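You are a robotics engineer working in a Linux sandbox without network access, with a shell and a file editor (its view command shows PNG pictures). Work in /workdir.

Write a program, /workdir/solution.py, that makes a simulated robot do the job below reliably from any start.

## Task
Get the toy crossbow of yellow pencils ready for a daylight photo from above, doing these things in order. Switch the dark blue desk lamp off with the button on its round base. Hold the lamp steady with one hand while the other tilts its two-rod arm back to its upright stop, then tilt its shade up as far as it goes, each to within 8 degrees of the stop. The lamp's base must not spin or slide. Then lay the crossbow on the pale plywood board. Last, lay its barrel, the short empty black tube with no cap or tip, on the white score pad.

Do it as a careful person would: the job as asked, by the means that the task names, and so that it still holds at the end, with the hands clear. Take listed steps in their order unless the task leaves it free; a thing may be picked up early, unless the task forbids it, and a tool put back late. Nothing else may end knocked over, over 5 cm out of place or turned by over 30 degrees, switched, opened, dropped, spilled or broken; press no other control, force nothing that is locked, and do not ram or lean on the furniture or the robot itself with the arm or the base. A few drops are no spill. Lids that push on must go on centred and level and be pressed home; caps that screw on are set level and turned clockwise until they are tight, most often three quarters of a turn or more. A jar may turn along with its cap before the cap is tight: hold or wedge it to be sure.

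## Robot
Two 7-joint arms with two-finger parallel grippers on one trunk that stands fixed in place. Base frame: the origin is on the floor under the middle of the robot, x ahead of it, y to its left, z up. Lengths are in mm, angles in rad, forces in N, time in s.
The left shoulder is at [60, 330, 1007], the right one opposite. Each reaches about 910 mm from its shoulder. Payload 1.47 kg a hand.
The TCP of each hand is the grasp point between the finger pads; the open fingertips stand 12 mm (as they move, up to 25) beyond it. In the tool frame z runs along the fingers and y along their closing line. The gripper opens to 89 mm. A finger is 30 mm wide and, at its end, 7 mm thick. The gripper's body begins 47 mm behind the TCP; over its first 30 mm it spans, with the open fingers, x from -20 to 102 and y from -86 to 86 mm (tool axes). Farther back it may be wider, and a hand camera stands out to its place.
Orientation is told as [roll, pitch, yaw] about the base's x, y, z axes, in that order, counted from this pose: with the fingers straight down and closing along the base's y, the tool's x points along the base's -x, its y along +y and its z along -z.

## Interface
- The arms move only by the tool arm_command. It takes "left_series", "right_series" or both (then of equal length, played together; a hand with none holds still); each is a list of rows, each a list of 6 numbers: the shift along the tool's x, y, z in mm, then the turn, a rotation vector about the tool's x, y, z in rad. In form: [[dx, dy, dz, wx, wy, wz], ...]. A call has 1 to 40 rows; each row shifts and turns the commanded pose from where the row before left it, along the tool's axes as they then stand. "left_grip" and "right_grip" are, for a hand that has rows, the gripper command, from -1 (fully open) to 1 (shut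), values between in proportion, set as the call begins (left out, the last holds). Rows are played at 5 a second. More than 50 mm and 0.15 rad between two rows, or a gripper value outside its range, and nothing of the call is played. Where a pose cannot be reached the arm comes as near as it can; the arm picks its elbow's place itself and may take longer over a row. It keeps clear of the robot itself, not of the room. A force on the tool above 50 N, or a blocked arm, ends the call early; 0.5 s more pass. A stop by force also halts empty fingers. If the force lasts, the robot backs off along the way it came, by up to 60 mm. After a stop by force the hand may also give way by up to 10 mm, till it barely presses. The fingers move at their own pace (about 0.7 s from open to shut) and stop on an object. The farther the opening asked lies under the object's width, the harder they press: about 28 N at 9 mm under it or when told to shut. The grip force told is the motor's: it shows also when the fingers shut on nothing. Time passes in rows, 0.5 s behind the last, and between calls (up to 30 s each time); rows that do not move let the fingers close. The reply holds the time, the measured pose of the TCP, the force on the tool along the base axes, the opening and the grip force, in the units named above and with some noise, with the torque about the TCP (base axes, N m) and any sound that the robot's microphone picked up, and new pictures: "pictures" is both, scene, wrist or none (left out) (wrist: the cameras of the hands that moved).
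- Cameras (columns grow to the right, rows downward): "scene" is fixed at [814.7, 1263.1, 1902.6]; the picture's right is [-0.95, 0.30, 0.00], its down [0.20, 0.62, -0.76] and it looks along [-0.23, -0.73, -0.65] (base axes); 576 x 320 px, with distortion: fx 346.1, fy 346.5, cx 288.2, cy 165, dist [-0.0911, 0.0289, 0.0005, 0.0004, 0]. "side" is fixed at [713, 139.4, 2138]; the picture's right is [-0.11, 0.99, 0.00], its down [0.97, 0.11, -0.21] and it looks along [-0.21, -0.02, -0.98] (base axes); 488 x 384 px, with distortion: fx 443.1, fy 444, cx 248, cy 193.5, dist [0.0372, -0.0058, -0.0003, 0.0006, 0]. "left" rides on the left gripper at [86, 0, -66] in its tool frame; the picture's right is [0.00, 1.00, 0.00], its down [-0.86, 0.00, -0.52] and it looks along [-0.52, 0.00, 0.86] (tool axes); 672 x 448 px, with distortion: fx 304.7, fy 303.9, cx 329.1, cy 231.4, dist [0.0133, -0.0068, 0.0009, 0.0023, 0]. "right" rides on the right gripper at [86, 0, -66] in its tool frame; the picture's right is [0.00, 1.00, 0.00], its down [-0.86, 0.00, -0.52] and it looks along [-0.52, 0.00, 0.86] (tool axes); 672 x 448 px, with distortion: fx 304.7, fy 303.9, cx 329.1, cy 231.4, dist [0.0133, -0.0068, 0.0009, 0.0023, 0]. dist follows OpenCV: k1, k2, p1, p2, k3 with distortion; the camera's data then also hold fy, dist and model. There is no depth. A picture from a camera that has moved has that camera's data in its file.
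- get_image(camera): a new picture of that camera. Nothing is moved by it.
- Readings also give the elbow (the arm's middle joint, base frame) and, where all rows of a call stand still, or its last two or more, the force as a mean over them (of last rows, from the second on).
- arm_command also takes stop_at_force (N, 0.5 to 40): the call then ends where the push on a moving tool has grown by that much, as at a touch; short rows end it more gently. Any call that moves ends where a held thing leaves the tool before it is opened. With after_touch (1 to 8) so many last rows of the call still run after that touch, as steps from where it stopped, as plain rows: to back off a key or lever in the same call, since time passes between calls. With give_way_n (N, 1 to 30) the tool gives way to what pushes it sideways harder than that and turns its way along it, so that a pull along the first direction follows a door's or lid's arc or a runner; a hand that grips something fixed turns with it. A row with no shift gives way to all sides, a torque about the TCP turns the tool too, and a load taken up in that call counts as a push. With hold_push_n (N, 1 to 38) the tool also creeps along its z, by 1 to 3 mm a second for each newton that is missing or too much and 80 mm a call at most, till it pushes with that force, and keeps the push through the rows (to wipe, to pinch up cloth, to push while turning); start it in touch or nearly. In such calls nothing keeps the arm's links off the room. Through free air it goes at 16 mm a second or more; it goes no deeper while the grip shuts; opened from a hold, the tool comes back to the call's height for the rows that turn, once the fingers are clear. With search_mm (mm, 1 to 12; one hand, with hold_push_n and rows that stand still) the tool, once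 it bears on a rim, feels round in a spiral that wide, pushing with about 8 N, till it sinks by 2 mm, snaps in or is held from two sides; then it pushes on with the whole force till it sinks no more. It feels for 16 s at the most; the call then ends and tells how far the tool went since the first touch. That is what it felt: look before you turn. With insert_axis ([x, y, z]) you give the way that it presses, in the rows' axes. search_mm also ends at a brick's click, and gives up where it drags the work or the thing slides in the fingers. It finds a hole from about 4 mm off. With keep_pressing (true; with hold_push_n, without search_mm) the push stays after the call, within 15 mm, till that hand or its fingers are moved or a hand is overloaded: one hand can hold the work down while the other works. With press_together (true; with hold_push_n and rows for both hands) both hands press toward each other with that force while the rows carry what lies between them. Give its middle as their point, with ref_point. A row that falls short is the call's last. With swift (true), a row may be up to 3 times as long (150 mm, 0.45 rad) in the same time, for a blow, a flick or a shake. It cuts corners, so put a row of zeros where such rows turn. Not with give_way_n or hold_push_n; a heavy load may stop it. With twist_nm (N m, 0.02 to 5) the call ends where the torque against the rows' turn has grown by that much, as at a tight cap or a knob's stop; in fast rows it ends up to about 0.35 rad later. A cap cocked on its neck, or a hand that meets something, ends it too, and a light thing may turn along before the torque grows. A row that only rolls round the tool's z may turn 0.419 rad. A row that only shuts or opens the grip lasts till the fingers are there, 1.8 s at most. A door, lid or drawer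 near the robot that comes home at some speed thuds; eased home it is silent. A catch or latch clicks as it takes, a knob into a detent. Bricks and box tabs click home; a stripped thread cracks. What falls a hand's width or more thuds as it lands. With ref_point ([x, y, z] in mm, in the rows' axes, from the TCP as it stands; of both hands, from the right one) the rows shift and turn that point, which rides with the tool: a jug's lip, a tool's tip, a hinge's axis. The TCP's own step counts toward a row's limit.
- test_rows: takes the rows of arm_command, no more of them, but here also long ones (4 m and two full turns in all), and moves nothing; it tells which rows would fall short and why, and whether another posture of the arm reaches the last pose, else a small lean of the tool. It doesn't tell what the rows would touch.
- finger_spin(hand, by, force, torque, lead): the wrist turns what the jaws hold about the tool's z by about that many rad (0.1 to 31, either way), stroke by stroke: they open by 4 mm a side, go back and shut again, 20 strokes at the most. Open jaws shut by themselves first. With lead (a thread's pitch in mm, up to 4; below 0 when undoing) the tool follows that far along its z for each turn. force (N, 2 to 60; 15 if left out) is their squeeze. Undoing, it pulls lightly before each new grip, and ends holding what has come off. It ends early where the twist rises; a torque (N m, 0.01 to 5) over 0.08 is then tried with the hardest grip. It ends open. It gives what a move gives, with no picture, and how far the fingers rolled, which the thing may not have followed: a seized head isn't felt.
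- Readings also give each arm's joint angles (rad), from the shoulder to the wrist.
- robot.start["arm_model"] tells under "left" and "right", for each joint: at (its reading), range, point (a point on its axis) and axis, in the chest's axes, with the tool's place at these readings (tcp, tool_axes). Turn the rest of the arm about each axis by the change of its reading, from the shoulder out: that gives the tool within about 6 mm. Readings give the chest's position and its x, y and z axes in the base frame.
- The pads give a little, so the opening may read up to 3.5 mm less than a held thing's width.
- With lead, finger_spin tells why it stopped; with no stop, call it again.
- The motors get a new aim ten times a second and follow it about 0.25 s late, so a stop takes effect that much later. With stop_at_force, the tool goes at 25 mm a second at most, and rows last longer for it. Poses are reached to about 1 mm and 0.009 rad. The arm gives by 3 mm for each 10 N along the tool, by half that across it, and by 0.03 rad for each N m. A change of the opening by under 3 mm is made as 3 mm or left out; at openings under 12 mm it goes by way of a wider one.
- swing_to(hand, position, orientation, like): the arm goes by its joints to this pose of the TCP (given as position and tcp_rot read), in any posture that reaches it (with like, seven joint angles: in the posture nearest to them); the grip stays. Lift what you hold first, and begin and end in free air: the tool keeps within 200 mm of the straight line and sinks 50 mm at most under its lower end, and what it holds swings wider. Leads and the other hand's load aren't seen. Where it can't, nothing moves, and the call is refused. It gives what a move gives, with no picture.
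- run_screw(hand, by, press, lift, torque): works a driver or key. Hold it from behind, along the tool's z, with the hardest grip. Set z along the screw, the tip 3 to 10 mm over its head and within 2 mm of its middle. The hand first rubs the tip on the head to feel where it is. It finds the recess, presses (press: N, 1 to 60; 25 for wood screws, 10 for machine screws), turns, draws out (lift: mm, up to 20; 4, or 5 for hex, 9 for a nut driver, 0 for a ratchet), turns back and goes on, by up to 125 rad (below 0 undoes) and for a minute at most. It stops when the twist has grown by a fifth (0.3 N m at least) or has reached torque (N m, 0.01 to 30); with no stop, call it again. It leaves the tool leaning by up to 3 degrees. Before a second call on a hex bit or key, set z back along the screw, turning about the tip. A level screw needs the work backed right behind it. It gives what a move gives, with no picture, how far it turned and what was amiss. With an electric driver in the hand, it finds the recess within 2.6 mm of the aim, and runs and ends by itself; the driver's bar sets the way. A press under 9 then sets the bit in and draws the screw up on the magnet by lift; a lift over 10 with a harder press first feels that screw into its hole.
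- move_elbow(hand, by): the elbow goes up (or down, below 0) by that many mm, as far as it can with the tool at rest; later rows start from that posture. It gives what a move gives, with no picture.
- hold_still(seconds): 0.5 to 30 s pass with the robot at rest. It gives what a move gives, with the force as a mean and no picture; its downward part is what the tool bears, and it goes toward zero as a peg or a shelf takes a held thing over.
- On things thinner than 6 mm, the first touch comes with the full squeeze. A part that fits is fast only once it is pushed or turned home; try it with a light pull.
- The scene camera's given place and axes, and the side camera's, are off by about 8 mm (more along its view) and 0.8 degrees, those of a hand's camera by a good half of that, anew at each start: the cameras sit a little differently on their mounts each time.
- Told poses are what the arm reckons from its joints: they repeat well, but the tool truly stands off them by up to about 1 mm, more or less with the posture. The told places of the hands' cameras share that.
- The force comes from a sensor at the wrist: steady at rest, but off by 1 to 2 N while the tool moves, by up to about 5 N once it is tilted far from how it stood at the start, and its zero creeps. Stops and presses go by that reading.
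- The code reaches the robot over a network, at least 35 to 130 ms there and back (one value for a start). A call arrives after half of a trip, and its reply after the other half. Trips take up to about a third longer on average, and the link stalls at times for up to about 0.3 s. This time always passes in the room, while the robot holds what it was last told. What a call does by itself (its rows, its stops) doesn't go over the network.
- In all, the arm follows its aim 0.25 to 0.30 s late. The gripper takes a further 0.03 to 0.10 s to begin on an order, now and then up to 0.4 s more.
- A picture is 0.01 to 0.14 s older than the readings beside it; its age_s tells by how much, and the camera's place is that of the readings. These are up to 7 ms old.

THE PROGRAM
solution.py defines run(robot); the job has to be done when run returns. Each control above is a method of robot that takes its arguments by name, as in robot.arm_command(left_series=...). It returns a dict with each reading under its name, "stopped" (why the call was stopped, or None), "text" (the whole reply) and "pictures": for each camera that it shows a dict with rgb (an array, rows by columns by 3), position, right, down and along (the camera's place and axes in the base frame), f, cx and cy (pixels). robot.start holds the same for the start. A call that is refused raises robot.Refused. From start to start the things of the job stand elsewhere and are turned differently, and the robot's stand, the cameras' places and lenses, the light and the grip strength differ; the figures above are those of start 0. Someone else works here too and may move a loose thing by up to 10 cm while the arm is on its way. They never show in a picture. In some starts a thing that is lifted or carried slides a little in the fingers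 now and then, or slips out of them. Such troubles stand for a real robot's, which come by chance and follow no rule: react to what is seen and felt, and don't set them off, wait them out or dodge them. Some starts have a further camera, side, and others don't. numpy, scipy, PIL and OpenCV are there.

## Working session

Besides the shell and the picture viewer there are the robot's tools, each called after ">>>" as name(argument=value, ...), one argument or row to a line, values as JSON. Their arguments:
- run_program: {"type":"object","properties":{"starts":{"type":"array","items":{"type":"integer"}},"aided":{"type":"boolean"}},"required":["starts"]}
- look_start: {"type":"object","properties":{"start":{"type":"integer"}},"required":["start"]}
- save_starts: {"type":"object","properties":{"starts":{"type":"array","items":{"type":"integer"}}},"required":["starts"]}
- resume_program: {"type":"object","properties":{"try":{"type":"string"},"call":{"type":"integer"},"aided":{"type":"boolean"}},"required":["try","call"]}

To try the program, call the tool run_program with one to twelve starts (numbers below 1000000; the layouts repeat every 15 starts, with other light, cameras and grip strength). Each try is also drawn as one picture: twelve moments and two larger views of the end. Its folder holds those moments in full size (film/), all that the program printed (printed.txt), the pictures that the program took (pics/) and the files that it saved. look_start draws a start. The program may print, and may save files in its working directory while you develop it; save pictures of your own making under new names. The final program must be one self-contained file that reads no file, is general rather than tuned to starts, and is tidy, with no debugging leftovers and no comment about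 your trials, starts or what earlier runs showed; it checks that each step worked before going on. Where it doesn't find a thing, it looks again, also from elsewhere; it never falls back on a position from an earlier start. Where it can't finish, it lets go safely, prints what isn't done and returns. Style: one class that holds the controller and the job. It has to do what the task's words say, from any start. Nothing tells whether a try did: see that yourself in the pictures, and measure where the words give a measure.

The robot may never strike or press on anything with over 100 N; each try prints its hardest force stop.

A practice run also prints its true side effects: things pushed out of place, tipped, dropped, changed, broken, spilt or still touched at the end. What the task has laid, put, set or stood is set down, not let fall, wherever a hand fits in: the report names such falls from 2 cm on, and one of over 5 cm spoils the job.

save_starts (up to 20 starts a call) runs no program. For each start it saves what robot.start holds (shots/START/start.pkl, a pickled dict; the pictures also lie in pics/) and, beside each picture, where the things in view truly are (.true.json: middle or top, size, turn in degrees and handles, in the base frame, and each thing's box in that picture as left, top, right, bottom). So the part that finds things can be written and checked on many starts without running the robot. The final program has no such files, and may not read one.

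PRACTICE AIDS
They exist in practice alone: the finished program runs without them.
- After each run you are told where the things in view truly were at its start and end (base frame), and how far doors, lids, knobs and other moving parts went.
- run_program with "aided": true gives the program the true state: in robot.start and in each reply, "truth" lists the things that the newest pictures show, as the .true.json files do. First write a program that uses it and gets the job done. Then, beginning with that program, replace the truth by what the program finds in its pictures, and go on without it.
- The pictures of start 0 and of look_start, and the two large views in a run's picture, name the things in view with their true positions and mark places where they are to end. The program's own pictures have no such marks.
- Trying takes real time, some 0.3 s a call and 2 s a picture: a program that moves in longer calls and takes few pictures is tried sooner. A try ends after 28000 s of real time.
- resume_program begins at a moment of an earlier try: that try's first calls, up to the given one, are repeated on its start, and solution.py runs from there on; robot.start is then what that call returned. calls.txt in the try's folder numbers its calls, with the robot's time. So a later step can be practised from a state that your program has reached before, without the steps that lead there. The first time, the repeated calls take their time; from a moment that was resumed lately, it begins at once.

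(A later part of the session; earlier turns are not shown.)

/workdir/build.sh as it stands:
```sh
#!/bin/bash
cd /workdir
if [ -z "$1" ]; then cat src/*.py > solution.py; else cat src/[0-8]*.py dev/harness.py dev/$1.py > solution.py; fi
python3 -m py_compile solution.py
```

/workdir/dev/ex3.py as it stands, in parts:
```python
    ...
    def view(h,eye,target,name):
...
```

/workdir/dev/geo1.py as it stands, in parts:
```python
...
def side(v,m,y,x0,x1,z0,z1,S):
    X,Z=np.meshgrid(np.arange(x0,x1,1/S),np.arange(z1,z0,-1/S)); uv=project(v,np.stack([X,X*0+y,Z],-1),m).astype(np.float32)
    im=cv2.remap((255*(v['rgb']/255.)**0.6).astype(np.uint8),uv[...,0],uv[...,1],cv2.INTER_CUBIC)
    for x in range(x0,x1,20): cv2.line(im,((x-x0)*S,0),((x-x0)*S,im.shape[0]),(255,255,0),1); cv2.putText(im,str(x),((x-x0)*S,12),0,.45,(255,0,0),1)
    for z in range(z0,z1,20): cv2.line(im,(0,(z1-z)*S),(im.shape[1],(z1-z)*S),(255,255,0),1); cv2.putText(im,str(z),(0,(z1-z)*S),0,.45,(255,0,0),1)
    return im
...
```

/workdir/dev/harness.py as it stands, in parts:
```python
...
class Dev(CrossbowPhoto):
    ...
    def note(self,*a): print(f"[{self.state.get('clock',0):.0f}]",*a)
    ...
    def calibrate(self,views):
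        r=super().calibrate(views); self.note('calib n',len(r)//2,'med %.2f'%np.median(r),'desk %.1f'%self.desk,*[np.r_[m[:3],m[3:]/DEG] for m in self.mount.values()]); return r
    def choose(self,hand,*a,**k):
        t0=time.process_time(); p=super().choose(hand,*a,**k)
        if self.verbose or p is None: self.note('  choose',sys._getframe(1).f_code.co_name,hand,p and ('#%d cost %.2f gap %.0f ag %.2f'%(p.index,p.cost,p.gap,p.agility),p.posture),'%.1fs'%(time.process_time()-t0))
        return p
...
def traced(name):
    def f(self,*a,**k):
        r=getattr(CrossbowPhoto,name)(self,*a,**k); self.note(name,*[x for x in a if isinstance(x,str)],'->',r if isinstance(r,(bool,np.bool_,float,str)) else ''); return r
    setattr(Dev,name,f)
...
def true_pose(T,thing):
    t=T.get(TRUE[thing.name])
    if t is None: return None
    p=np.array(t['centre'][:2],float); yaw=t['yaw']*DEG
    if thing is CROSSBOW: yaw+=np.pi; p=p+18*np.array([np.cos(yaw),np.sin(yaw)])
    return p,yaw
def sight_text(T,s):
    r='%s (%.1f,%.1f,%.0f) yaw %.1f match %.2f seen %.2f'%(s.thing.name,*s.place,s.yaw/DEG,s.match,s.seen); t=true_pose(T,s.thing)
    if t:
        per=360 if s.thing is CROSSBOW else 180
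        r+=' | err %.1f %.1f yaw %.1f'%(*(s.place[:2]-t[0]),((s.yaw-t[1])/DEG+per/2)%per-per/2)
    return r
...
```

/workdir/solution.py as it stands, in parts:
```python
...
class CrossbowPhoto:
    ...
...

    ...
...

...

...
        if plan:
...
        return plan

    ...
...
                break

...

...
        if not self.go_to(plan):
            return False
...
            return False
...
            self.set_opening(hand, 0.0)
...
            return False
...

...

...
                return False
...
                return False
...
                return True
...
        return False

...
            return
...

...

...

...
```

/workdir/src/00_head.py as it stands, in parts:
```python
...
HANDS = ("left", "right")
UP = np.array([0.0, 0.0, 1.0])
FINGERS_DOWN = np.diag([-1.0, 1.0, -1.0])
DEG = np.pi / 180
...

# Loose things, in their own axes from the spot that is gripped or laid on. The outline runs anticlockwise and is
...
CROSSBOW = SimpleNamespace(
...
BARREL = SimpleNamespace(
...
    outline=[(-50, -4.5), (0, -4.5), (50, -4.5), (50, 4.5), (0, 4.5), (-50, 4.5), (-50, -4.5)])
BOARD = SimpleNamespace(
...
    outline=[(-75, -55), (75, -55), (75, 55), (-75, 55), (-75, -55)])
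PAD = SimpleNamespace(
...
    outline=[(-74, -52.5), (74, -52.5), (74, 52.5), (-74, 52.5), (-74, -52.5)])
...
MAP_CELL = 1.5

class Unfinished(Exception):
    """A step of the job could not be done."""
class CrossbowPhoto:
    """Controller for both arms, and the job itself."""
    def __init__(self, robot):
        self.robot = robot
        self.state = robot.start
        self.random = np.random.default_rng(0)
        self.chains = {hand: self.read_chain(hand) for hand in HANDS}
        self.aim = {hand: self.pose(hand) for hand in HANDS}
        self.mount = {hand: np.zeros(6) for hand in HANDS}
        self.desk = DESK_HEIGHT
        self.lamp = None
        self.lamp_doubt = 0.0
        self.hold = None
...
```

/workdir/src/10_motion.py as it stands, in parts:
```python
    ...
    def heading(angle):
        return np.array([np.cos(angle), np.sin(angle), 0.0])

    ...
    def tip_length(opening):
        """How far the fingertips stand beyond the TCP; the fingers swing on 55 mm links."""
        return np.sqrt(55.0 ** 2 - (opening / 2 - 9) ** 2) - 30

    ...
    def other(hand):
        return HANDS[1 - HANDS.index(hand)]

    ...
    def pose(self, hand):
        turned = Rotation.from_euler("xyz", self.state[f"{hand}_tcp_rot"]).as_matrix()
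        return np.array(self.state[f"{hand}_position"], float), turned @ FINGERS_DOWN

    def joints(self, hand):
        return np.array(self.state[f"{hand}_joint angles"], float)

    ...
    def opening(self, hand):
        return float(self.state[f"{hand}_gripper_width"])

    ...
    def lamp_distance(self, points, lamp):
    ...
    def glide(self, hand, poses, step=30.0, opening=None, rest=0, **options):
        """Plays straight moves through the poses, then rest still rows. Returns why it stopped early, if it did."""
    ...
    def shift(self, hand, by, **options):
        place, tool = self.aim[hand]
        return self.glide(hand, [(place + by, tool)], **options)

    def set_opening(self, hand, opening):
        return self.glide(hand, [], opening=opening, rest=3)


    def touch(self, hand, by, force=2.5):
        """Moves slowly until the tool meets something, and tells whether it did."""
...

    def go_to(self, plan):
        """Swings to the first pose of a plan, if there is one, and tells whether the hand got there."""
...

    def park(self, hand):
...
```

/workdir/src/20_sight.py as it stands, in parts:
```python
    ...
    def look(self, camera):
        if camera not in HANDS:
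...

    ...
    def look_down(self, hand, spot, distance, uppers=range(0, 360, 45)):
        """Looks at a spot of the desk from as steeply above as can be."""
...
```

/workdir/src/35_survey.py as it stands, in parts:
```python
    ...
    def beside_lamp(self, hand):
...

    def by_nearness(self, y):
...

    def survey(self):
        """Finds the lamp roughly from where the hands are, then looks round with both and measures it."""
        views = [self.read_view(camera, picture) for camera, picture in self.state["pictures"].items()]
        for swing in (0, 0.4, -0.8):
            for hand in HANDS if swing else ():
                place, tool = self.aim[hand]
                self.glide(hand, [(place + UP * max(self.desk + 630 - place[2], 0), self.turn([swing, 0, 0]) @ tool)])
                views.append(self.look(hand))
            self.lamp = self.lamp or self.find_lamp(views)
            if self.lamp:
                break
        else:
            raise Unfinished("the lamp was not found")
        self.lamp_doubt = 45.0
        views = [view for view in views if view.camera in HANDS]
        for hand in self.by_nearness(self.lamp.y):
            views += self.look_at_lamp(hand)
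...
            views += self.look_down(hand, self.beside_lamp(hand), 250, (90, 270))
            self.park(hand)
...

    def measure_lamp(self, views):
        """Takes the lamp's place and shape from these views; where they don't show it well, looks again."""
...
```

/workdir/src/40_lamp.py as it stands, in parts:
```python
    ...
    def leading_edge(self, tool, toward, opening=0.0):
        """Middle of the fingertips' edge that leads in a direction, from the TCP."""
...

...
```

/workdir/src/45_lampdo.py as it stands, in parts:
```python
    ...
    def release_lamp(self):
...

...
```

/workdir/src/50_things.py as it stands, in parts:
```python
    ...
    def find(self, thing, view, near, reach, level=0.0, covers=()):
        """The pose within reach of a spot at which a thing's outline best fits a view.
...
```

View /workdir/out/t6.png

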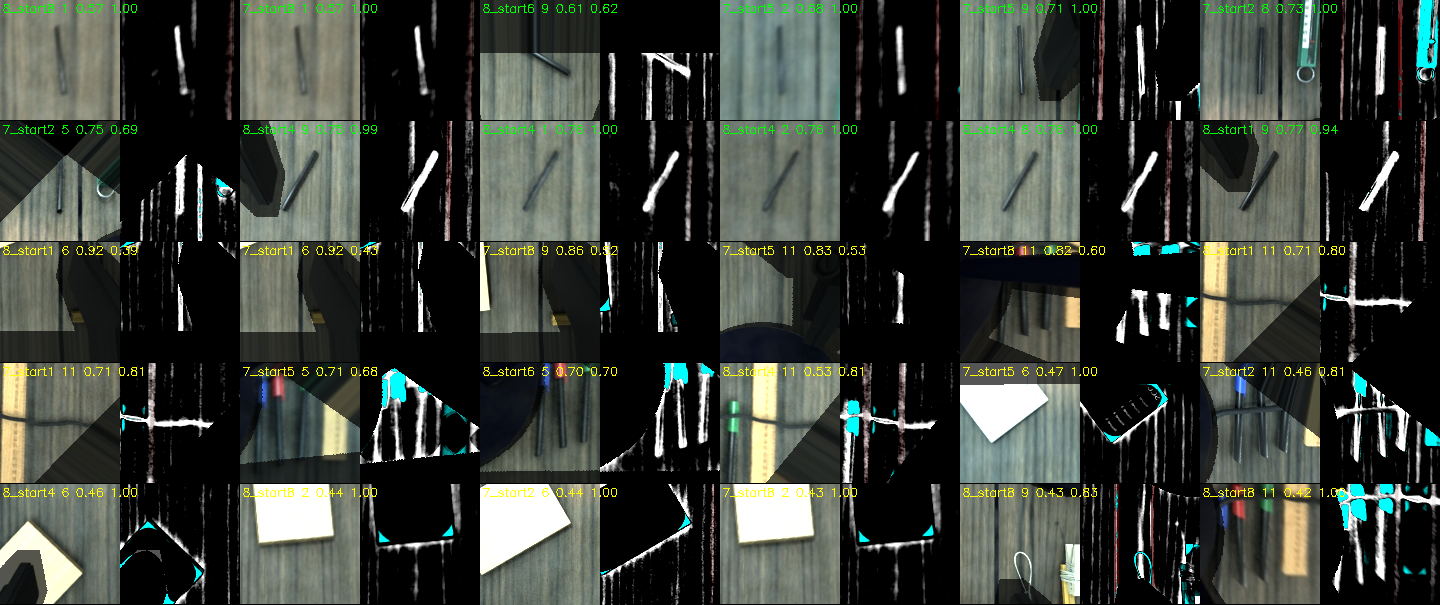

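```bash
cd /workdir && python3 - <<'E'
def sub(f,a,b):
    s=open(f).read(); assert s.count(a)==1,(f,a,s.count(a)); open(f,'w').write(s.replace(a,b))
s=open('src/00_head.py').read()
i=s.index('# Loose things'); j=s.index('MAP_CELL = 1.5')
s=s[:i]+'''# Loose things, in their own axes from the spot that is gripped or laid on. The outline runs anticlockwise and is
# seen at the given height; width is that of the bar or plate; boxes (from, to, half width, top) enclose the thing;
# rise is how high above its underside the fingertips take it.
CROSSBOW = SimpleNamespace(
    name="crossbow", width=15, height=8, rise=2.5, boxes=[(-122, 86, 10, 22), (58, 76, 89, 10)],
    outline=[(-40, -7.5), (59.5, -7.5), (59.5, -87.5), (74.5, -87.5), (74.5, 0), (74.5, 87.5), (59.5, 87.5),
             (59.5, 7.5), (-40, 7.5)])
BARREL = SimpleNamespace(
    name="barrel", width=9, height=4, rise=1.2, boxes=[(-51, 51, 5, 9)],
    outline=[(-50, -4.5), (0, -4.5), (50, -4.5), (50, 4.5), (0, 4.5), (-50, 4.5), (-50, -4.5)])
BOARD = SimpleNamespace(
    name="board", width=110, height=12, boxes=[(-75, 75, 55, 12)],
    outline=[(-75, -55), (75, -55), (75, 55), (-75, 55), (-75, -55)])
PAD = SimpleNamespace(
    name="score pad", width=105, height=6, boxes=[(-74, 74, 52.5, 6)],
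    outline=[(-74, -52.5), (74, -52.5), (74, 52.5), (-74, 52.5), (-74, -52.5)])
PLATES = (BOARD, PAD)
CARRY_HEIGHT = 36.0
GRIP_PLAY = 20.0
'''+s[j:]
open('src/00_head.py','w').write(s)
sub('src/00_head.py','''        self.hold = None
''','''        self.hold = None
        self.held = None
        self.overviews = []
        self.known = {}
''')
sub('src/35_survey.py','''            views += self.look_down(hand, self.beside_lamp(hand), 420, (135, 180, 225, -45, 0, 45))
            views += self.look_down(hand, self.beside_lamp(hand), 250, (90, 270))
            self.park(hand)
        self.calibrate(views)
        self.measure_lamp(views)
''','''            self.overviews += self.look_down(hand, self.beside_lamp(hand), 420, (135, 180, 225, -45, 0, 45))
            views += self.look_down(hand, self.beside_lamp(hand), 250, (90, 270))
            self.park(hand)
        self.calibrate(views + self.overviews)
        self.measure_lamp(views + self.overviews)
''')
sub('dev/harness.py','p=p+28*np','p=p+18*np')
E
cat > src/55_locate.py <<'E'

    def bodies(self, item):
        """Corners of the boxes round a thing where it was seen, each a little too large."""
        return [item.place + np.array(list(product((first - 4, last + 4), (-half - 4, half + 4), (0, top))))
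                @ self.turn(UP * item.yaw).T for first, last, half, top in item.thing.boxes]

    def lies_over(self, point, plate):
        along, across, _ = np.abs((point - plate.place) @ self.turn(UP * plate.yaw))
        return along < plate.thing.boxes[0][1] and across < plate.thing.boxes[0][2]

    def level(self, spot):
        """Height of the known plate under a spot, if there is one."""
        return max([0] + [item.thing.height for item in self.known.values()
                          if item.thing in PLATES and self.lies_over(spot, item)])

    def sight(self, thing, view, near, reach):
        """Finds a thing in a view, allowing for the known things that it lies on or under."""
        if thing in PLATES:
            covers = [body for item in self.known.values() if item.thing not in PLATES for body in self.bodies(item)]
            return self.find(thing, view, near, reach, covers=covers)
        item = self.find(thing, view, near, reach, self.level(near))
        if self.level(item.place) != self.level(near):
            item = self.find(thing, view, item.place, 20, self.level(item.place))
        return item

    def look_over(self, spot, distance, uppers=range(0, 360, 45)):
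        """Looks down at a spot with the nearer hand, or else the other; the idle one keeps out of the way."""
        for hand in self.by_nearness(spot[1]):
            self.park(self.other(hand))
            views = self.look_down(hand, spot, distance, uppers)
            if views:
                return views
        return []

    def leads(self, thing):
        """Spots where a thing may lie, the likeliest first; as they run out, the hands look round for more."""
        def glimpses(views):
            items = [self.sight(thing, view, view.position, 550) for view in views]
            items = [item for item in items if item.match > 0.4 and item.seen > 0.45]
            return [item.place for item in sorted(items, key=lambda item: -item.match * item.seen)]

        last = self.known.pop(thing.name, None)
        yield from [last.place] if last else glimpses(self.overviews)
        middle = last.place[1] if last else self.lamp.y
        for uppers in ((90, 270), (0, 180), (45, 225)):
            for y in sorted(range(-600, 601, 300), key=lambda y: abs(y - middle)):
                yield from glimpses(self.look_over((450, y), 430, uppers))

    def locate(self, thing):
        """Where a thing lies now, by a close look that shows its outline; the barrel must show both bare ends."""
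        needed, refuted = 0.95 if thing is BARREL else 0.6, []
        for spot in self.leads(thing):
            if sum(np.linalg.norm(spot - other) < 40 for other in refuted) > 1:
                continue
            refuted.append(spot)
            for distance in (270, 320):
                items = [self.sight(thing, view, spot, 150) for view in self.look_over(spot, distance)]
                if not items or items[0].match < 0.4 or items[0].seen < 0.3:
                    break
                if items[0].match > 0.55 and items[0].seen > needed:
                    self.known[thing.name] = items[0]
                    return items[0]
                spot = items[0].place
        raise Unfinished(f"the {thing.name} was not found")
E
cat > src/60_lay.py <<'E'

    # ------------------------------------------------------------------ loose things: plans

    @staticmethod
    def least_turn(angle):
        """The smallest turn that has the same effect on something that may lie either way round."""
        return (angle + np.pi / 2) % np.pi - np.pi / 2

    def at_height(self, spot, height):
        return np.array([spot[0], spot[1], self.desk + height])

    def grip_pose(self, spot, yaw, lean, roll=0):
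        """Tool pose with the fingertips astride a spot, level with it; a lean raises the camera's side."""
        tool = Rotation.from_euler("ZXY", [yaw, roll * DEG, lean * DEG]).as_matrix() @ FINGERS_DOWN
        middle = tool[:, 2] * self.tip_length(30)
        return spot - middle + UP * (middle - self.leading_edge(tool, -UP, 30))[2], tool

    def carry_ways(self, spot, yaw, lean, goal):
        """The two ways, with their turns, that carry a bar low over the desk and lay it along the goal."""
        short = self.least_turn(goal.yaw - yaw)
        for turn in (short, short - np.copysign(np.pi, short)):
            way = [self.grip_pose(self.at_height(spot + share * (goal.place - spot), CARRY_HEIGHT), yaw + share * turn, lean)
                   for share in np.linspace(0, 1, 5)]
            yield way + [self.grip_pose(self.at_height(goal.place, height), yaw + turn, lean) for height in (0, 100)], turn

    def plan_move(self, item, goal):
        """The hand and grip that can best take a thing and lay it at the goal, or None."""
        ways, grips, costs = [], [], []
        for flip, lean, roll in product((0, np.pi), (0, 12, 24, 36), (0, -10, 10, -20, 20)):
            place, tool = self.grip_pose(item.place, item.yaw + flip, lean, roll)
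            for way, turn in self.carry_ways(item.place, item.yaw + flip, lean, goal):
                ways.append([(place - 95 * tool[:, 2], tool), (place, tool)] + way)
                grips.append(SimpleNamespace(flip=flip, lean=lean, roll=roll))
                costs.append(lean / 20 + abs(roll) / 4 + abs(turn) / 5)
        plans = [self.choose(hand, ways, item.thing.width + GRIP_PLAY, costs=costs, seeds=6) for hand in HANDS]
        plan = min(filter(None, plans), key=lambda plan: plan.cost, default=None)
        if plan:
            plan.grip = grips[plan.index]
        return plan

    # ------------------------------------------------------------------ loose things: moving

    def lower(self, hand, drop, force):
        """Lowers the tool until it bears on something; where that comes well before drop, it tries a little harder."""
        expected = self.aim[hand][0][2] - drop
        for push in (force, force + 2, force + 4):
            self.touch(hand, UP * (expected - 16 - self.aim[hand][0][2]), push)
            if self.pose(hand)[0][2] < expected + 4 or not (self.held is None or self.holds()):
                break

    def holds(self):
        """Whether the thing is still between the fingers; notes where it is, or where it left them."""
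        hand, thing = self.held.hand, self.held.thing
        place, tool = self.pose(hand)
        self.known[thing.name] = SimpleNamespace(thing=thing, place=place + self.tip_length(30) * tool[:, 2] - UP * thing.rise,
                                                 yaw=np.arctan2(-tool[0, 1], tool[1, 1]) - self.held.grip.flip)
        return thing.width - 5 < self.opening(hand) < thing.width + 5

    def pick_up(self, plan, item):
        """Looks once more from just above, feels for what the thing lies on, grips and lifts it."""
        hand, thing, grip = plan.hand, item.thing, plan.grip
        self.park(self.other(hand))
        self.set_opening(hand, thing.width + GRIP_PLAY)
        if not self.go_to(plan):
            return False
        close = self.sight(thing, self.look(hand), item.place, 20)
        turned = self.least_turn(close.yaw - item.yaw)
        if close.match < 0.45 or close.seen < 0.5 or abs(turned) > 15 * DEG:
            return False
        place, tool = self.grip_pose(close.place, item.yaw + turned + grip.flip, grip.lean, grip.roll)
        if not self.glide(hand, [(place + UP * 28, tool)], step=15, rest=1):
            self.lower(hand, 28, 2.5)
            self.shift(hand, UP * thing.rise, step=3)
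            self.set_opening(hand, 0.0)
        self.held = SimpleNamespace(hand=hand, thing=thing, grip=grip)
        if not self.holds():
            return False
        self.shift(hand, UP * (self.desk + CARRY_HEIGHT - close.place[2]), step=8, rest=1)
        return self.holds()

    def carry(self, goal):
        """Brings the held thing over a goal, and tells whether it arrived."""
        hand, grip, item = self.held.hand, self.held.grip, self.known[self.held.thing.name]
        ways, turns = zip(*self.carry_ways(item.place, item.yaw + grip.flip, grip.lean, goal))
        plan = self.choose(hand, ways, item.thing.width + GRIP_PLAY, costs=np.abs(turns), gap=5.0, posture=self.joints(hand))
        arrived = plan is not None and not self.glide(hand, plan.way[1:5], step=20, rest=1)
        return self.holds() and arrived

    def carry_to_plate(self, plate):
        """Brings the held thing over a plate, following the plate if it no longer lies where it was seen."""
        for _ in range(4):
            if not self.carry(plate):
                return False
            seen = self.sight(plate.thing, self.look(self.held.hand), plate.place, 130)
            if seen.match < 0.5 or seen.seen < 0.25:
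                return False
            if np.linalg.norm(seen.place - plate.place) < 6 and abs(self.least_turn(seen.yaw - plate.yaw)) < 10 * DEG:
                return True
            plate = self.known[plate.thing.name] = seen
        return False

    def put_down(self):
        """Sets what is held on whatever lies beneath, opens the fingers and lifts them clear."""
        if self.held is None:
            return
        hand, thing = self.held.hand, self.held.thing
        if self.holds():
            place = self.known[thing.name].place
            self.lower(hand, place[2] - self.desk - self.level(place), 4.0)
            self.holds()
        self.held = None
        self.set_opening(hand, thing.width + GRIP_PLAY)
        self.shift(hand, UP * 25, step=8)
        self.shift(hand, UP * 70)

    def move(self, item, plate):
        """One try at taking a thing to a plate. Where no hand reaches both, it goes half way, for the other hand."""
        plan = self.plan_move(item, plate)
        halfway = SimpleNamespace(place=(item.place + plate.place) / 2, yaw=item.yaw)
        relay = plan is None and self.lamp_distance(halfway.place, self.lamp) > 100 and self.plan_move(item, halfway)
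        if not (plan or relay):
            raise Unfinished(f"no hand can take the {item.thing.name} to the {plate.thing.name}")
        if self.pick_up(plan or relay, item):
            arrived = self.carry(halfway) if relay else self.carry_to_plate(plate)
            if not arrived and self.holds():
                self.carry(item)
        self.put_down()

    def lay(self, thing, support):
        """Works until pictures show a thing lying on the middle of its support. Tells whether it had to be moved."""
        for tries in range(9):
            plate, item = self.locate(support), self.locate(thing)
            ends = [item.place + side * self.heading(item.yaw) for side in (-50, 50)]
            if np.linalg.norm((item.place - plate.place)[:2]) < 22 and all(self.lies_over(end, plate) for end in ends):
                return tries > 0
            if tries < 8:
                self.move(item, plate)
        raise Unfinished(f"the {thing.name} does not lie on the {support.name}")
E
cat > src/70_job.py <<'E'

    # ------------------------------------------------------------------ the job

    def check_layout(self):
        """Looks at both things again, until a round finds them both in place."""
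        for _ in range(3):
            if not (self.lay(CROSSBOW, BOARD) | self.lay(BARREL, PAD)):
                return

    def work(self):
        steps = [("find the lamp", self.survey),
                 ("switch the lamp off", self.switch_off),
                 ("tilt the lamp's arm and shade", self.tilt_lamp),
                 ("lay the crossbow on the board", partial(self.lay, CROSSBOW, BOARD)),
                 ("lay the barrel on the score pad", partial(self.lay, BARREL, PAD)),
                 ("check that both still lie in place", self.check_layout)]
        try:
            while steps:
                steps[0][1]()
                steps.pop(0)
            print("Done: the lamp is off and tilted back, and the crossbow and its barrel are laid out.")
        except (Unfinished, self.robot.Refused) as trouble:
            print(f"Stopped: {trouble}. Not done: {'; '.join(name for name, _ in steps)}.")
            self.put_down()
            self.release_lamp()
        for hand in HANDS:
            self.park(hand)
E
cat > src/90_run.py <<'E'


def run(robot):
    CrossbowPhoto(robot).work()
E
cat >> dev/harness.py <<'E'
def _sight(self,thing,view,near,reach):
    s=CrossbowPhoto.sight(self,thing,view,near,reach); self.note('sight',sys._getframe(1).f_code.co_name,'v%d'%view.number,sight_text(self.T,s)); 
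    if self.keep: pickle.dump(dict(view=view.number,thing=thing.name,near=near,reach=reach,known={k:dict(vars(v),thing=k) for k,v in self.known.items()},by=sys._getframe(1).f_code.co_name),open('sights.pkl','ab'))
    return s
Dev.sight=_sight
def _plan_move(self,item,goal):
    p=CrossbowPhoto.plan_move(self,item,goal); self.note('plan_move',p and (p.hand,vars(p.grip),'cost %.2f gap %.0f ag %.2f'%(p.cost,p.gap,p.agility))); return p
Dev.plan_move=_plan_move
for n in('pick_up','carry','carry_to_plate','put_down','lay'): traced(n)
def _phased(name):
    g=getattr(Dev,name)
    def f(self,*a): self.phase=name; return g(self,*a)
    setattr(Dev,name,f)
for n in('switch_off','tilt_lamp','lay'): _phased(n)
E
cat > dev/ex7.py <<'E'

def run(robot):
    import io, contextlib
    c=Dev(robot)
    with open('log.txt','w') as f, contextlib.redirect_stdout(f):
        try: c.work()
        except Exception:
            import traceback; traceback.print_exc(file=f)
    print(''.join(open('log.txt').readlines()[-1:] + [l for l in open('log.txt') if l.startswith(('Done','Stopped','The lamp'))]))
E
./build.sh ex7 && echo ok
```

```text
ok
```

>>> run_program(
  starts=[0,3,6,10],
  aided=true,
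)

```text
start 0: the program ran to its end; ended at 323 s after 165 calls; force stops 0; side effects: none; picture: runs/009_start0/film.png
truly, at the start (base frame, mm): lamp button middle [660.0, 160.0, 779.0], slid to -0.0 (shut 0.0, open 3.0); desk lamp middle [650.0, 230.0, 863.0], turned -90.0 degrees; lamp arm middle [644.0, 230.0, 1061.0], turned to 15.3 degrees (shut -25.0, open 35.0); lamp head middle [461.0, 231.0, 1161.0], turned to 0.0 degrees (shut -50.0, open 25.0); pencil crossbow middle [628.0, 547.0, 760.0], turned -90.0 degrees; plywood board middle [302.0, 378.0, 756.0], turned -119.0 degrees; pen barrel middle [331.0, -5.0, 754.0], turned 180.0 degrees; score pad middle [338.0, 144.0, 753.0], turned -167.0 degrees
truly, at the end (base frame, mm): lamp button middle [660.0, 160.0, 779.0], slid to -0.0 (shut 0.0, open 3.0); desk lamp middle [650.0, 230.0, 863.0], turned -90.0 degrees; lamp arm middle [725.0, 230.0, 1080.0], turned to -25.0 degrees (shut -25.0, open 35.0); lamp head middle [727.0, 231.0, 1323.0], turned to -50.0 degrees (shut -50.0, open 25.0); pencil crossbow middle [305.0, 376.0, 768.0], turned 63.0 degrees; plywood board middle [302.0, 378.0, 756.0], turned -119.0 degrees; pen barrel middle [337.0, 144.0, 760.0], turned -167.0 degrees; score pad middle [338.0, 144.0, 753.0], turned -167.0 degrees
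truly, parts that move: lamp button slides from 0 (shut) to 3 (open) mm: -0 at the start, -0 to 2.1 on the way, -0 at the end; lamp arm turns from -25 (shut) to 35 (open) degrees: 15.3 at the start, -25 to 15.9 on the way, -25 at the end; lamp head turns from -50 (shut) to 25 (open) degrees: 0 at the start, -50 to 0.4 on the way, -50 at the end; clothes peg trigger turns from 0 (shut) to 19 (open) degrees: -0 at the start, -0 to -0 on the way, -0 at the end; spring balance hook slides from 0 (shut) to 62 (open) mm: 0 at the start, 0 to 0 on the way, 0 at the end
    swi l t=323 p=[130.1, 638.6, 1180.0] F=[0.1, -0.3, 0.0] w=88.8    dq=0.05
Done: the lamp is off and tilted back, and the crossbow and its barrel are laid out.

start 3: the program ran to its end; ended at 521 s after 297 calls; force stops 0; side effects: none; picture: runs/009_start3/film.png
truly, at the start (base frame, mm): lamp button middle [660.0, 260.0, 779.0], slid to -0.0 (shut 0.0, open 3.0); desk lamp middle [650.0, 330.0, 863.0], turned -90.0 degrees; lamp arm middle [644.0, 330.0, 1061.0], turned to 15.3 degrees (shut -25.0, open 35.0); lamp head middle [461.0, 331.0, 1161.0], turned to 0.0 degrees (shut -50.0, open 25.0); pencil crossbow middle [628.0, 647.0, 760.0], turned -90.0 degrees; plywood board middle [401.0, 695.0, 756.0], turned 102.0 degrees; pen barrel middle [486.0, 113.0, 754.0], turned -150.0 degrees; score pad middle [394.0, 465.0, 753.0], turned -117.0 degrees
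truly, at the end (base frame, mm): lamp button middle [660.0, 260.0, 779.0], slid to -0.0 (shut 0.0, open 3.0); desk lamp middle [650.0, 330.0, 863.0], turned -90.0 degrees; lamp arm middle [725.0, 330.0, 1080.0], turned to -25.0 degrees (shut -25.0, open 35.0); lamp head middle [727.0, 331.0, 1323.0], turned to -50.0 degrees (shut -50.0, open 25.0); pencil crossbow middle [405.0, 681.0, 772.0], turned -77.0 degrees; plywood board middle [401.0, 695.0, 756.0], turned 102.0 degrees; pen barrel middle [396.0, 467.0, 760.0], turned -118.0 degrees; score pad middle [394.0, 465.0, 753.0], turned -117.0 degrees
truly, parts that move: lamp button slides from 0 (shut) to 3 (open) mm: -0 at the start, -0 to 2 on the way, -0 at the end; lamp arm turns from -25 (shut) to 35 (open) degrees: 15.3 at the start, -25 to 15.8 on the way, -25 at the end; lamp head turns from -50 (shut) to 25 (open) degrees: 0 at the start, -50 to 0.5 on the way, -50 at the end; clothes peg trigger turns from 0 (shut) to 19 (open) degrees: -0 at the start, -0 to -0 on the way, -0 at the end; spring balance hook slides from 0 (shut) to 62 (open) mm: 0 at the start, 0 to 0 on the way, 0 at the end; top drawer unit drawer slides from 0 (shut) to 455 (open) mm: 0 at the start, 0 to 0 on the way, 0 at the end; kitchen scale tare button slides from 0 (shut) to 2 (open) mm: -0 at the start, -0 to -0 on the way, -0 at the end
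    swi l t=521 p=[129.0, 638.8, 1180.5] F=[0.3, -0.7, -0.4] w=88.8    dq=0.05
Done: the lamp is off and tilted back, and the crossbow and its barrel are laid out.

start 6: the program ran to its end; ended at 407 s after 210 calls; force stops 0; side effects: none; picture: runs/009_start6/film.png
truly, at the start (base frame, mm): lamp button middle [660.0, 60.0, 779.0], slid to -0.0 (shut 0.0, open 3.0); desk lamp middle [650.0, 130.0, 863.0], turned -90.0 degrees; lamp arm middle [644.0, 130.0, 1061.0], turned to 15.3 degrees (shut -25.0, open 35.0); lamp head middle [461.0, 131.0, 1161.0], turned to 0.0 degrees (shut -50.0, open 25.0); pencil crossbow middle [628.0, 447.0, 760.0], turned -90.0 degrees; plywood board middle [342.0, 439.0, 756.0], turned -92.0 degrees; pen barrel middle [425.0, -304.0, 754.0], turned -150.0 degrees; score pad middle [333.0, 67.0, 753.0], turned 141.0 degrees
truly, at the end (base frame, mm): lamp button middle [660.0, 60.0, 779.0], slid to -0.0 (shut 0.0, open 3.0); desk lamp middle [650.0, 130.0, 863.0], turned -90.0 degrees; lamp arm middle [725.0, 130.0, 1080.0], turned to -25.0 degrees (shut -25.0, open 35.0); lamp head middle [727.0, 131.0, 1323.0], turned to -50.0 degrees (shut -50.0, open 25.0); pencil crossbow middle [339.0, 425.0, 772.0], turned -91.0 degrees; plywood board middle [342.0, 439.0, 756.0], turned -92.0 degrees; pen barrel middle [329.0, 66.0, 760.0], turned 141.0 degrees; score pad middle [333.0, 67.0, 753.0], turned 141.0 degrees
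truly, parts that move: lamp button slides from 0 (shut) to 3 (open) mm: -0 at the start, -0 to 1.8 on the way, -0 at the end; lamp arm turns from -25 (shut) to 35 (open) degrees: 15.3 at the start, -25 to 15.8 on the way, -25 at the end; lamp head turns from -50 (shut) to 25 (open) degrees: 0 at the start, -50 to 0.3 on the way, -50 at the end; clothes peg trigger turns from 0 (shut) to 19 (open) degrees: -0 at the start, -0 to -0 on the way, -0 at the end; spring balance hook slides from 0 (shut) to 62 (open) mm: 0 at the start, 0 to 0 on the way, 0 at the end; kitchen scale tare button slides from 0 (shut) to 2 (open) mm: -0 at the start, -0 to -0 on the way, -0 at the end
    swi l t=407 p=[130.2, 638.3, 1180.0] F=[0.4, -0.1, -0.5] w=88.5    dq=0.05
Done: the lamp is off and tilted back, and the crossbow and its barrel are laid out.

start 10: the program ran to its end; ended at 351 s after 185 calls; force stops 0; side effects: none; picture: runs/009_start10/film.png
truly, at the start (base frame, mm): lamp button middle [710.0, 110.0, 779.0], slid to -0.0 (shut 0.0, open 3.0); desk lamp middle [700.0, 180.0, 863.0], turned -90.0 degrees; lamp arm middle [694.0, 180.0, 1061.0], turned to 15.3 degrees (shut -25.0, open 35.0); lamp head middle [511.0, 181.0, 1161.0], turned to 0.0 degrees (shut -50.0, open 25.0); pencil crossbow middle [678.0, 497.0, 760.0], turned -90.0 degrees; plywood board middle [383.0, 516.0, 756.0], turned -124.0 degrees; pen barrel middle [279.0, -241.0, 754.0], turned -95.0 degrees; score pad middle [349.0, 180.0, 753.0], turned 60.0 degrees
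truly, at the end (base frame, mm): lamp button middle [710.0, 110.0, 779.0], slid to -0.0 (shut 0.0, open 3.0); desk lamp middle [700.0, 180.0, 863.0], turned -90.0 degrees; lamp arm middle [775.0, 180.0, 1080.0], turned to -25.0 degrees (shut -25.0, open 35.0); lamp head middle [777.0, 181.0, 1323.0], turned to -50.0 degrees (shut -50.0, open 25.0); pencil crossbow middle [374.0, 503.0, 772.0], turned -122.0 degrees; plywood board middle [383.0, 516.0, 756.0], turned -124.0 degrees; pen barrel middle [350.0, 181.0, 760.0], turned -120.0 degrees; score pad middle [349.0, 180.0, 753.0], turned 60.0 degrees
truly, parts that move: lamp button slides from 0 (shut) to 3 (open) mm: -0 at the start, -0 to 2.2 on the way, -0 at the end; lamp arm turns from -25 (shut) to 35 (open) degrees: 15.3 at the start, -25 to 15.8 on the way, -25 at the end; lamp head turns from -50 (shut) to 25 (open) degrees: 0 at the start, -50 to 0.3 on the way, -50 at the end; clothes peg trigger turns from 0 (shut) to 19 (open) degrees: -0 at the start, -0 to -0 on the way, -0 at the end; spring balance hook slides from 0 (shut) to 62 (open) mm: 0 at the start, 0 to 0 on the way, 0 at the end
    swi l t=351 p=[128.9, 639.2, 1180.5] F=[0.2, -0.3, -0.3] w=88.4    dq=0.05
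Done: the lamp is off and tilted back, and the crossbow and its barrel are laid out.
```

```bash
cd /workdir && sed -n '/tilt_lamp ->/,$p' runs/009_start0/log.txt | cut -c1-200 | grep -v "choose look"
```

```text
[200] tilt_lamp -> 
[200] sight glimpses v5 board (303.3,376.9,750) yaw 60.9 match 0.99 seen 1.00 | err 1.3 -1.1 yaw -0.1
[200] sight glimpses v8 board (954.0,119.0,750) yaw 92.3 match 0.00 seen 0.19 | err 652.0 -259.0 yaw 31.3
    swi l t=205 p=[303.4, 323.2, 925.2] F=[0.1, -0.2, -0.4] w=88.8    dq=0.00
    arm l t=205 p=[303.5, 323.6, 925.3] F=[0.2, -0.3, -0.4] w=88.8    
[205] sight locate v16 board (302.7,378.9,750) yaw 61.8 match 0.99 seen 1.00 | err 0.7 0.9 yaw 0.8
[205] sight glimpses v5 crossbow (630.3,562.5,750) yaw 89.1 match 0.65 seen 1.00 | err 2.3 -2.5 yaw -0.9
[205] sight glimpses v8 crossbow (911.2,232.6,750) yaw 81.4 match 0.00 seen 0.06 | err 283.2 -332.4 yaw -8.6
    swi l t=209 p=[592.3, 525.1, 924.8] F=[-0.2, -0.8, -0.3] w=88.8    dq=0.02
    arm l t=210 p=[592.6, 525.4, 925.0] F=[0.3, -0.4, -0.2] w=88.8    
[210] sight locate v17 crossbow (629.7,563.8,750) yaw 88.7 match 0.75 seen 1.00 | err 1.7 -1.2 yaw -1.3
[210]   choose plan_move left ('#40 cost 0.04 gap 21 ag 0.31', array([-0.28,  0.59, -0.14,  1.52,  0.09,  1.04,  1.11])) 0.3s
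[210]   choose plan_move right None 0.1s
[210] plan_move ('left', {'flip': 3.141592653589793, 'lean': 0, 'roll': 0}, 'cost 0.04 gap 21 ag 0.31')
    arm l t=212 p=[592.6, 525.4, 925.1] F=[0.4, -0.5, -0.4] w=34.9    
    swi l t=213 p=[629.9, 564.0, 869.4] F=[0.1, -0.2, -0.2] w=34.9    dq=0.01
    arm l t=214 p=[629.6, 564.1, 869.1] F=[0.1, -0.4, -0.2] w=34.9    
    arm l t=215 p=[629.5, 564.1, 869.1] F=[0.0, -0.3, -0.2] w=34.9    
[215] sight pick_up v18 crossbow (629.7,564.5,750) yaw 88.6 match 0.78 seen 1.00 | err 1.7 -0.5 yaw -1.4
    arm l t=217 p=[629.2, 564.3, 801.5] F=[0.1, -0.5, 0.0] w=34.9    
    arm l t=220 p=[629.3, 564.5, 774.6] F=[0.0, -0.2, 0.2] w=35.1  {'stop_at_force': 2.5} ['stopped in row 12 (left hand): FORCE'] 
    arm l t=220 p=[629.1, 564.3, 777.0] F=[0.1, -0.3, 0.0] w=34.9    
    arm l t=222 p=[629.1, 564.3, 777.0] F=[0.1, -0.3, -0.2] w=14.0    
    arm l t=224 p=[629.2, 564.2, 813.2] F=[0.2, -0.1, -0.4] w=14.0    
[224] pick_up -> True
[224]   choose carry left ('#0 cost 0.36 gap 21 ag 0.33', array([-0.29,  0.67, -0.13,  1.57,  0.1 ,  0.91,  1.1 ])) 0.0s
    arm l t=229 p=[302.6, 378.5, 810.4] F=[0.2, -0.5, -0.5] w=14.0    
[229] carry -> True
    arm l t=230 p=[302.8, 378.7, 810.4] F=[0.1, -0.4, -0.2] w=14.0    
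[230] sight carry_to_plate v19 board (296.2,364.5,750) yaw 62.0 match 0.96 seen 0.36 | err -5.8 -13.5 yaw 1.0
[230]   choose carry left ('#1 cost 3.03 gap 21 ag 0.27', array([-0.16, -0.49, -0.05,  3.01, -0.04,  0.62,  0.91])) 0.0s
    arm l t=238 p=[296.7, 363.7, 810.1] F=[0.3, -0.3, -0.3] w=14.0    
    arm l t=239 p=[296.8, 363.8, 810.1] F=[0.1, -0.4, -0.4] w=14.0    
[239] carry -> True
    arm l t=240 p=[296.7, 363.8, 810.1] F=[0.2, -0.2, -0.2] w=14.0    
[240] sight carry_to_plate v20 board (292.7,361.0,750) yaw 62.2 match 0.90 seen 0.35 | err -9.3 -17.0 yaw 1.2
[240] carry_to_plate -> True
    arm l t=242 p=[296.9, 363.8, 788.7] F=[-0.3, -0.1, 0.2] w=14.0  {'stop_at_force': 4.0} ['stopped in row 9 (left hand): FORCE'] 
    arm l t=244 p=[296.9, 363.8, 788.7] F=[0.0, -0.1, 0.1] w=34.9    
    arm l t=246 p=[296.6, 363.3, 813.7] F=[-0.2, -0.1, -0.3] w=34.9    
    arm l t=247 p=[296.0, 363.8, 883.6] F=[-0.2, -0.2, -0.2] w=34.9    
[247] put_down -> 
    swi l t=249 p=[296.6, 418.0, 925.2] F=[-0.1, -0.3, 0.0] w=34.9    dq=0.02
    arm l t=250 p=[296.3, 417.8, 924.9] F=[-0.3, 0.0, 0.0] w=88.8    
    arm l t=251 p=[296.3, 417.8, 924.9] F=[-0.2, 0.1, 0.0] w=88.8    
[251] sight locate v21 board (299.7,371.8,750) yaw 62.0 match 0.77 seen 0.72 | err -2.3 -6.2 yaw 1.0
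    swi l t=253 p=[335.1, 401.9, 924.9] F=[0.3, 0.0, -0.6] w=88.8    dq=0.04
    arm l t=253 p=[335.0, 402.1, 924.9] F=[-0.1, -0.2, -0.1] w=88.8    
[253] sight locate v22 crossbow (299.6,362.8,762) yaw 241.8 match 0.70 seen 1.00 | err 2.8 2.9 yaw -1.2
[253] lay -> True
[253] sight glimpses v5 score pad (338.9,145.1,750) yaw 12.2 match 1.00 seen 0.38 | err 0.9 1.1 yaw -0.8
[253] sight glimpses v8 score pad (339.0,143.0,750) yaw 12.6 match 1.00 seen 1.00 | err 1.0 -1.0 yaw -0.4
    swi l t=257 p=[377.3, 182.1, 925.3] F=[-0.1, 0.0, 0.0] w=88.8    dq=0.00
    arm l t=258 p=[376.9, 181.0, 925.2] F=[0.1, -0.1, 0.2] w=88.8    
[258] sight locate v23 score pad (338.0,143.9,750) yaw 13.3 match 1.00 seen 1.00 | err -0.0 -0.1 yaw 0.3
[258] sight glimpses v5 barrel (869.2,271.5,750) yaw 93.9 match 0.35 seen 1.00 | err 538.2 276.5 yaw -86.1
[258] sight glimpses v8 barrel (332.2,-5.5,750) yaw 0.0 match 0.90 seen 1.00 | err 1.2 -0.5 yaw 0.0
    swi l t=262 p=[300.0, 576.9, 1104.1] F=[0.0, 0.1, -0.2] w=88.8    dq=0.02
    swi l t=263 p=[128.7, 638.6, 1180.3] F=[0.1, -0.1, -0.2] w=88.8    dq=0.05
    swi r t=266 p=[431.7, -411.0, 1052.1] F=[0.3, 0.2, 0.3] w=88.8    dq=0.01
    swi r t=268 p=[331.7, -58.9, 925.1] F=[0.4, 0.3, 0.2] w=88.8    dq=0.01
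    arm r t=268 p=[332.1, -59.1, 925.3] F=[0.4, 0.2, 0.3] w=88.8    
[268] sight locate v24 barrel (333.1,-5.4,750) yaw -0.4 match 0.89 seen 1.00 | err 2.1 -0.4 yaw -0.4
[268]   choose plan_move left None 0.1s
[268]   choose plan_move right ('#0 cost -0.50 gap 50 ag 0.34', array([ 0.93, -0.01, -0.06,  2.36, -0.  ,  0.8 , -2.26])) 0.3s
[268] plan_move ('right', {'flip': 0, 'lean': 0, 'roll': 0}, 'cost -0.50 gap 50 ag 0.34')
    arm r t=270 p=[332.1, -59.1, 925.3] F=[0.3, 0.3, 0.2] w=28.4    
    swi r t=272 p=[332.9, -4.9, 869.1] F=[0.1, 0.1, 0.0] w=28.4    dq=0.09
    arm r t=273 p=[333.0, -5.1, 869.3] F=[0.2, 0.2, 0.3] w=28.4    
    arm r t=274 p=[333.0, -5.1, 869.3] F=[0.1, 0.2, 0.2] w=28.4    
[274] sight pick_up v25 barrel (331.6,-5.4,750) yaw 179.8 match 0.79 seen 1.00 | err 0.6 -0.4 yaw -0.2
    arm r t=276 p=[331.4, -5.4, 801.8] F=[0.4, 0.1, 0.1] w=28.4    
    arm r t=279 p=[332.0, -5.5, 775.0] F=[0.4, -0.1, 0.9] w=28.8  {'stop_at_force': 2.5} ['stopped in row 11 (right hand): FORCE'] 
    arm r t=279 p=[331.8, -5.6, 776.2] F=[0.2, -0.1, 0.2] w=28.4    
    arm r t=281 p=[331.8, -5.6, 776.2] F=[0.3, 0.0, 0.2] w=8.4    
    arm r t=283 p=[331.4, -5.9, 812.1] F=[0.3, 0.2, 0.0] w=8.4    
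[283] pick_up -> True
[283]   choose carry right ('#0 cost -0.17 gap 34 ag 0.38', array([ 0.88,  0.12, -0.01,  2.41,  0.  ,  0.62, -2.27])) 0.0s
    arm r t=285 p=[337.5, 144.1, 810.6] F=[0.3, 0.1, 0.0] w=8.4    
[285] carry -> True
    arm r t=286 p=[337.6, 143.8, 810.6] F=[0.3, 0.0, 0.1] w=8.4    
[286] sight carry_to_plate v26 score pad (337.9,144.1,750) yaw 12.8 match 0.98 seen 0.68 | err -0.1 0.1 yaw -0.2
[286] carry_to_plate -> True
    arm r t=289 p=[338.0, 143.9, 782.2] F=[0.1, 0.3, 0.4] w=8.4  {'stop_at_force': 4.0} ['stopped in row 13 (right hand): FORCE'] 
    arm r t=291 p=[338.0, 143.9, 782.2] F=[0.2, 0.3, 0.3] w=28.8    
    arm r t=292 p=[337.9, 143.6, 806.8] F=[0.3, 0.1, 0.2] w=28.8    
    arm r t=293 p=[337.9, 143.4, 876.8] F=[0.0, 0.2, 0.3] w=28.8    
[293] put_down -> 
    swi r t=296 p=[517.4, -403.2, 1054.3] F=[0.5, 0.2, 0.2] w=28.8    dq=0.15
    swi r t=299 p=[129.0, -638.5, 1180.4] F=[0.2, 0.3, 0.2] w=28.8    dq=0.01
    swi l t=302 p=[402.3, 294.0, 1000.2] F=[-0.1, 0.2, -0.3] w=88.8    dq=0.01
    swi l t=304 p=[300.1, 107.2, 924.9] F=[0.4, -0.2, -0.3] w=88.8    dq=0.01
    arm l t=306 p=[300.1, 106.1, 925.4] F=[0.4, -0.2, -0.1] w=88.8    
[306] sight locate v27 score pad (339.2,145.9,750) yaw 13.5 match 0.96 seen 0.97 | err 1.2 1.9 yaw 0.5
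    swi l t=307 p=[338.5, 90.9, 925.2] F=[0.3, 0.1, -0.1] w=88.8    dq=0.07
    arm l t=308 p=[338.4, 90.9, 925.1] F=[-0.1, 0.0, 0.0] w=88.8    
[308] sight locate v28 barrel (338.5,144.5,756) yaw 13.0 match 0.91 seen 1.00 | err 1.5 0.5 yaw -0.0
[308] lay -> True
    swi l t=310 p=[337.0, 334.8, 924.8] F=[0.3, -0.2, 0.0] w=88.8    dq=0.01
    arm l t=311 p=[337.2, 334.4, 924.8] F=[-0.1, -0.2, 0.0] w=88.8    
[311] sight locate v29 board (299.1,371.5,750) yaw 61.9 match 0.68 seen 0.72 | err -2.9 -6.5 yaw 0.9
    swi l t=312 p=[337.0, 325.4, 924.8] F=[-0.2, 0.3, -0.1] w=88.8    dq=0.02
    arm l t=313 p=[337.0, 325.5, 924.8] F=[0.0, 0.2, 0.0] w=88.8    
[313] sight locate v30 crossbow (298.6,364.5,762) yaw 242.5 match 0.72 seen 1.00 | err 1.8 4.5 yaw -0.5
[313] lay -> False
    swi l t=315 p=[301.3, 108.2, 924.9] F=[0.1, -0.1, -0.1] w=88.8    dq=0.04
    arm l t=316 p=[301.5, 108.5, 925.0] F=[0.1, -0.1, -0.2] w=88.8    
[316] sight locate v31 score pad (340.1,144.1,750) yaw 12.4 match 0.97 seen 0.97 | err 2.1 0.1 yaw -0.6
    swi l t=317 p=[300.8, 106.7, 925.1] F=[0.2, -0.3, -0.3] w=88.8    dq=0.07
    arm l t=318 p=[300.7, 106.6, 925.1] F=[0.2, 0.0, 0.0] w=88.8    
[318] sight locate v32 barrel (339.0,143.9,756) yaw 12.8 match 0.86 seen 1.00 | err 2.0 -0.1 yaw -0.2
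[318] lay -> False
Done: the lamp is off and tilted back, and the crossbow and its barrel are laid out.
    swi l t=321 p=[308.3, 559.1, 1102.7] F=[0.1, 0.0, -0.2] w=88.8    dq=0.00
    swi l t=323 p=[130.1, 638.6, 1180.0] F=[0.1, -0.3, 0.0] w=88.8    dq=0.05
```

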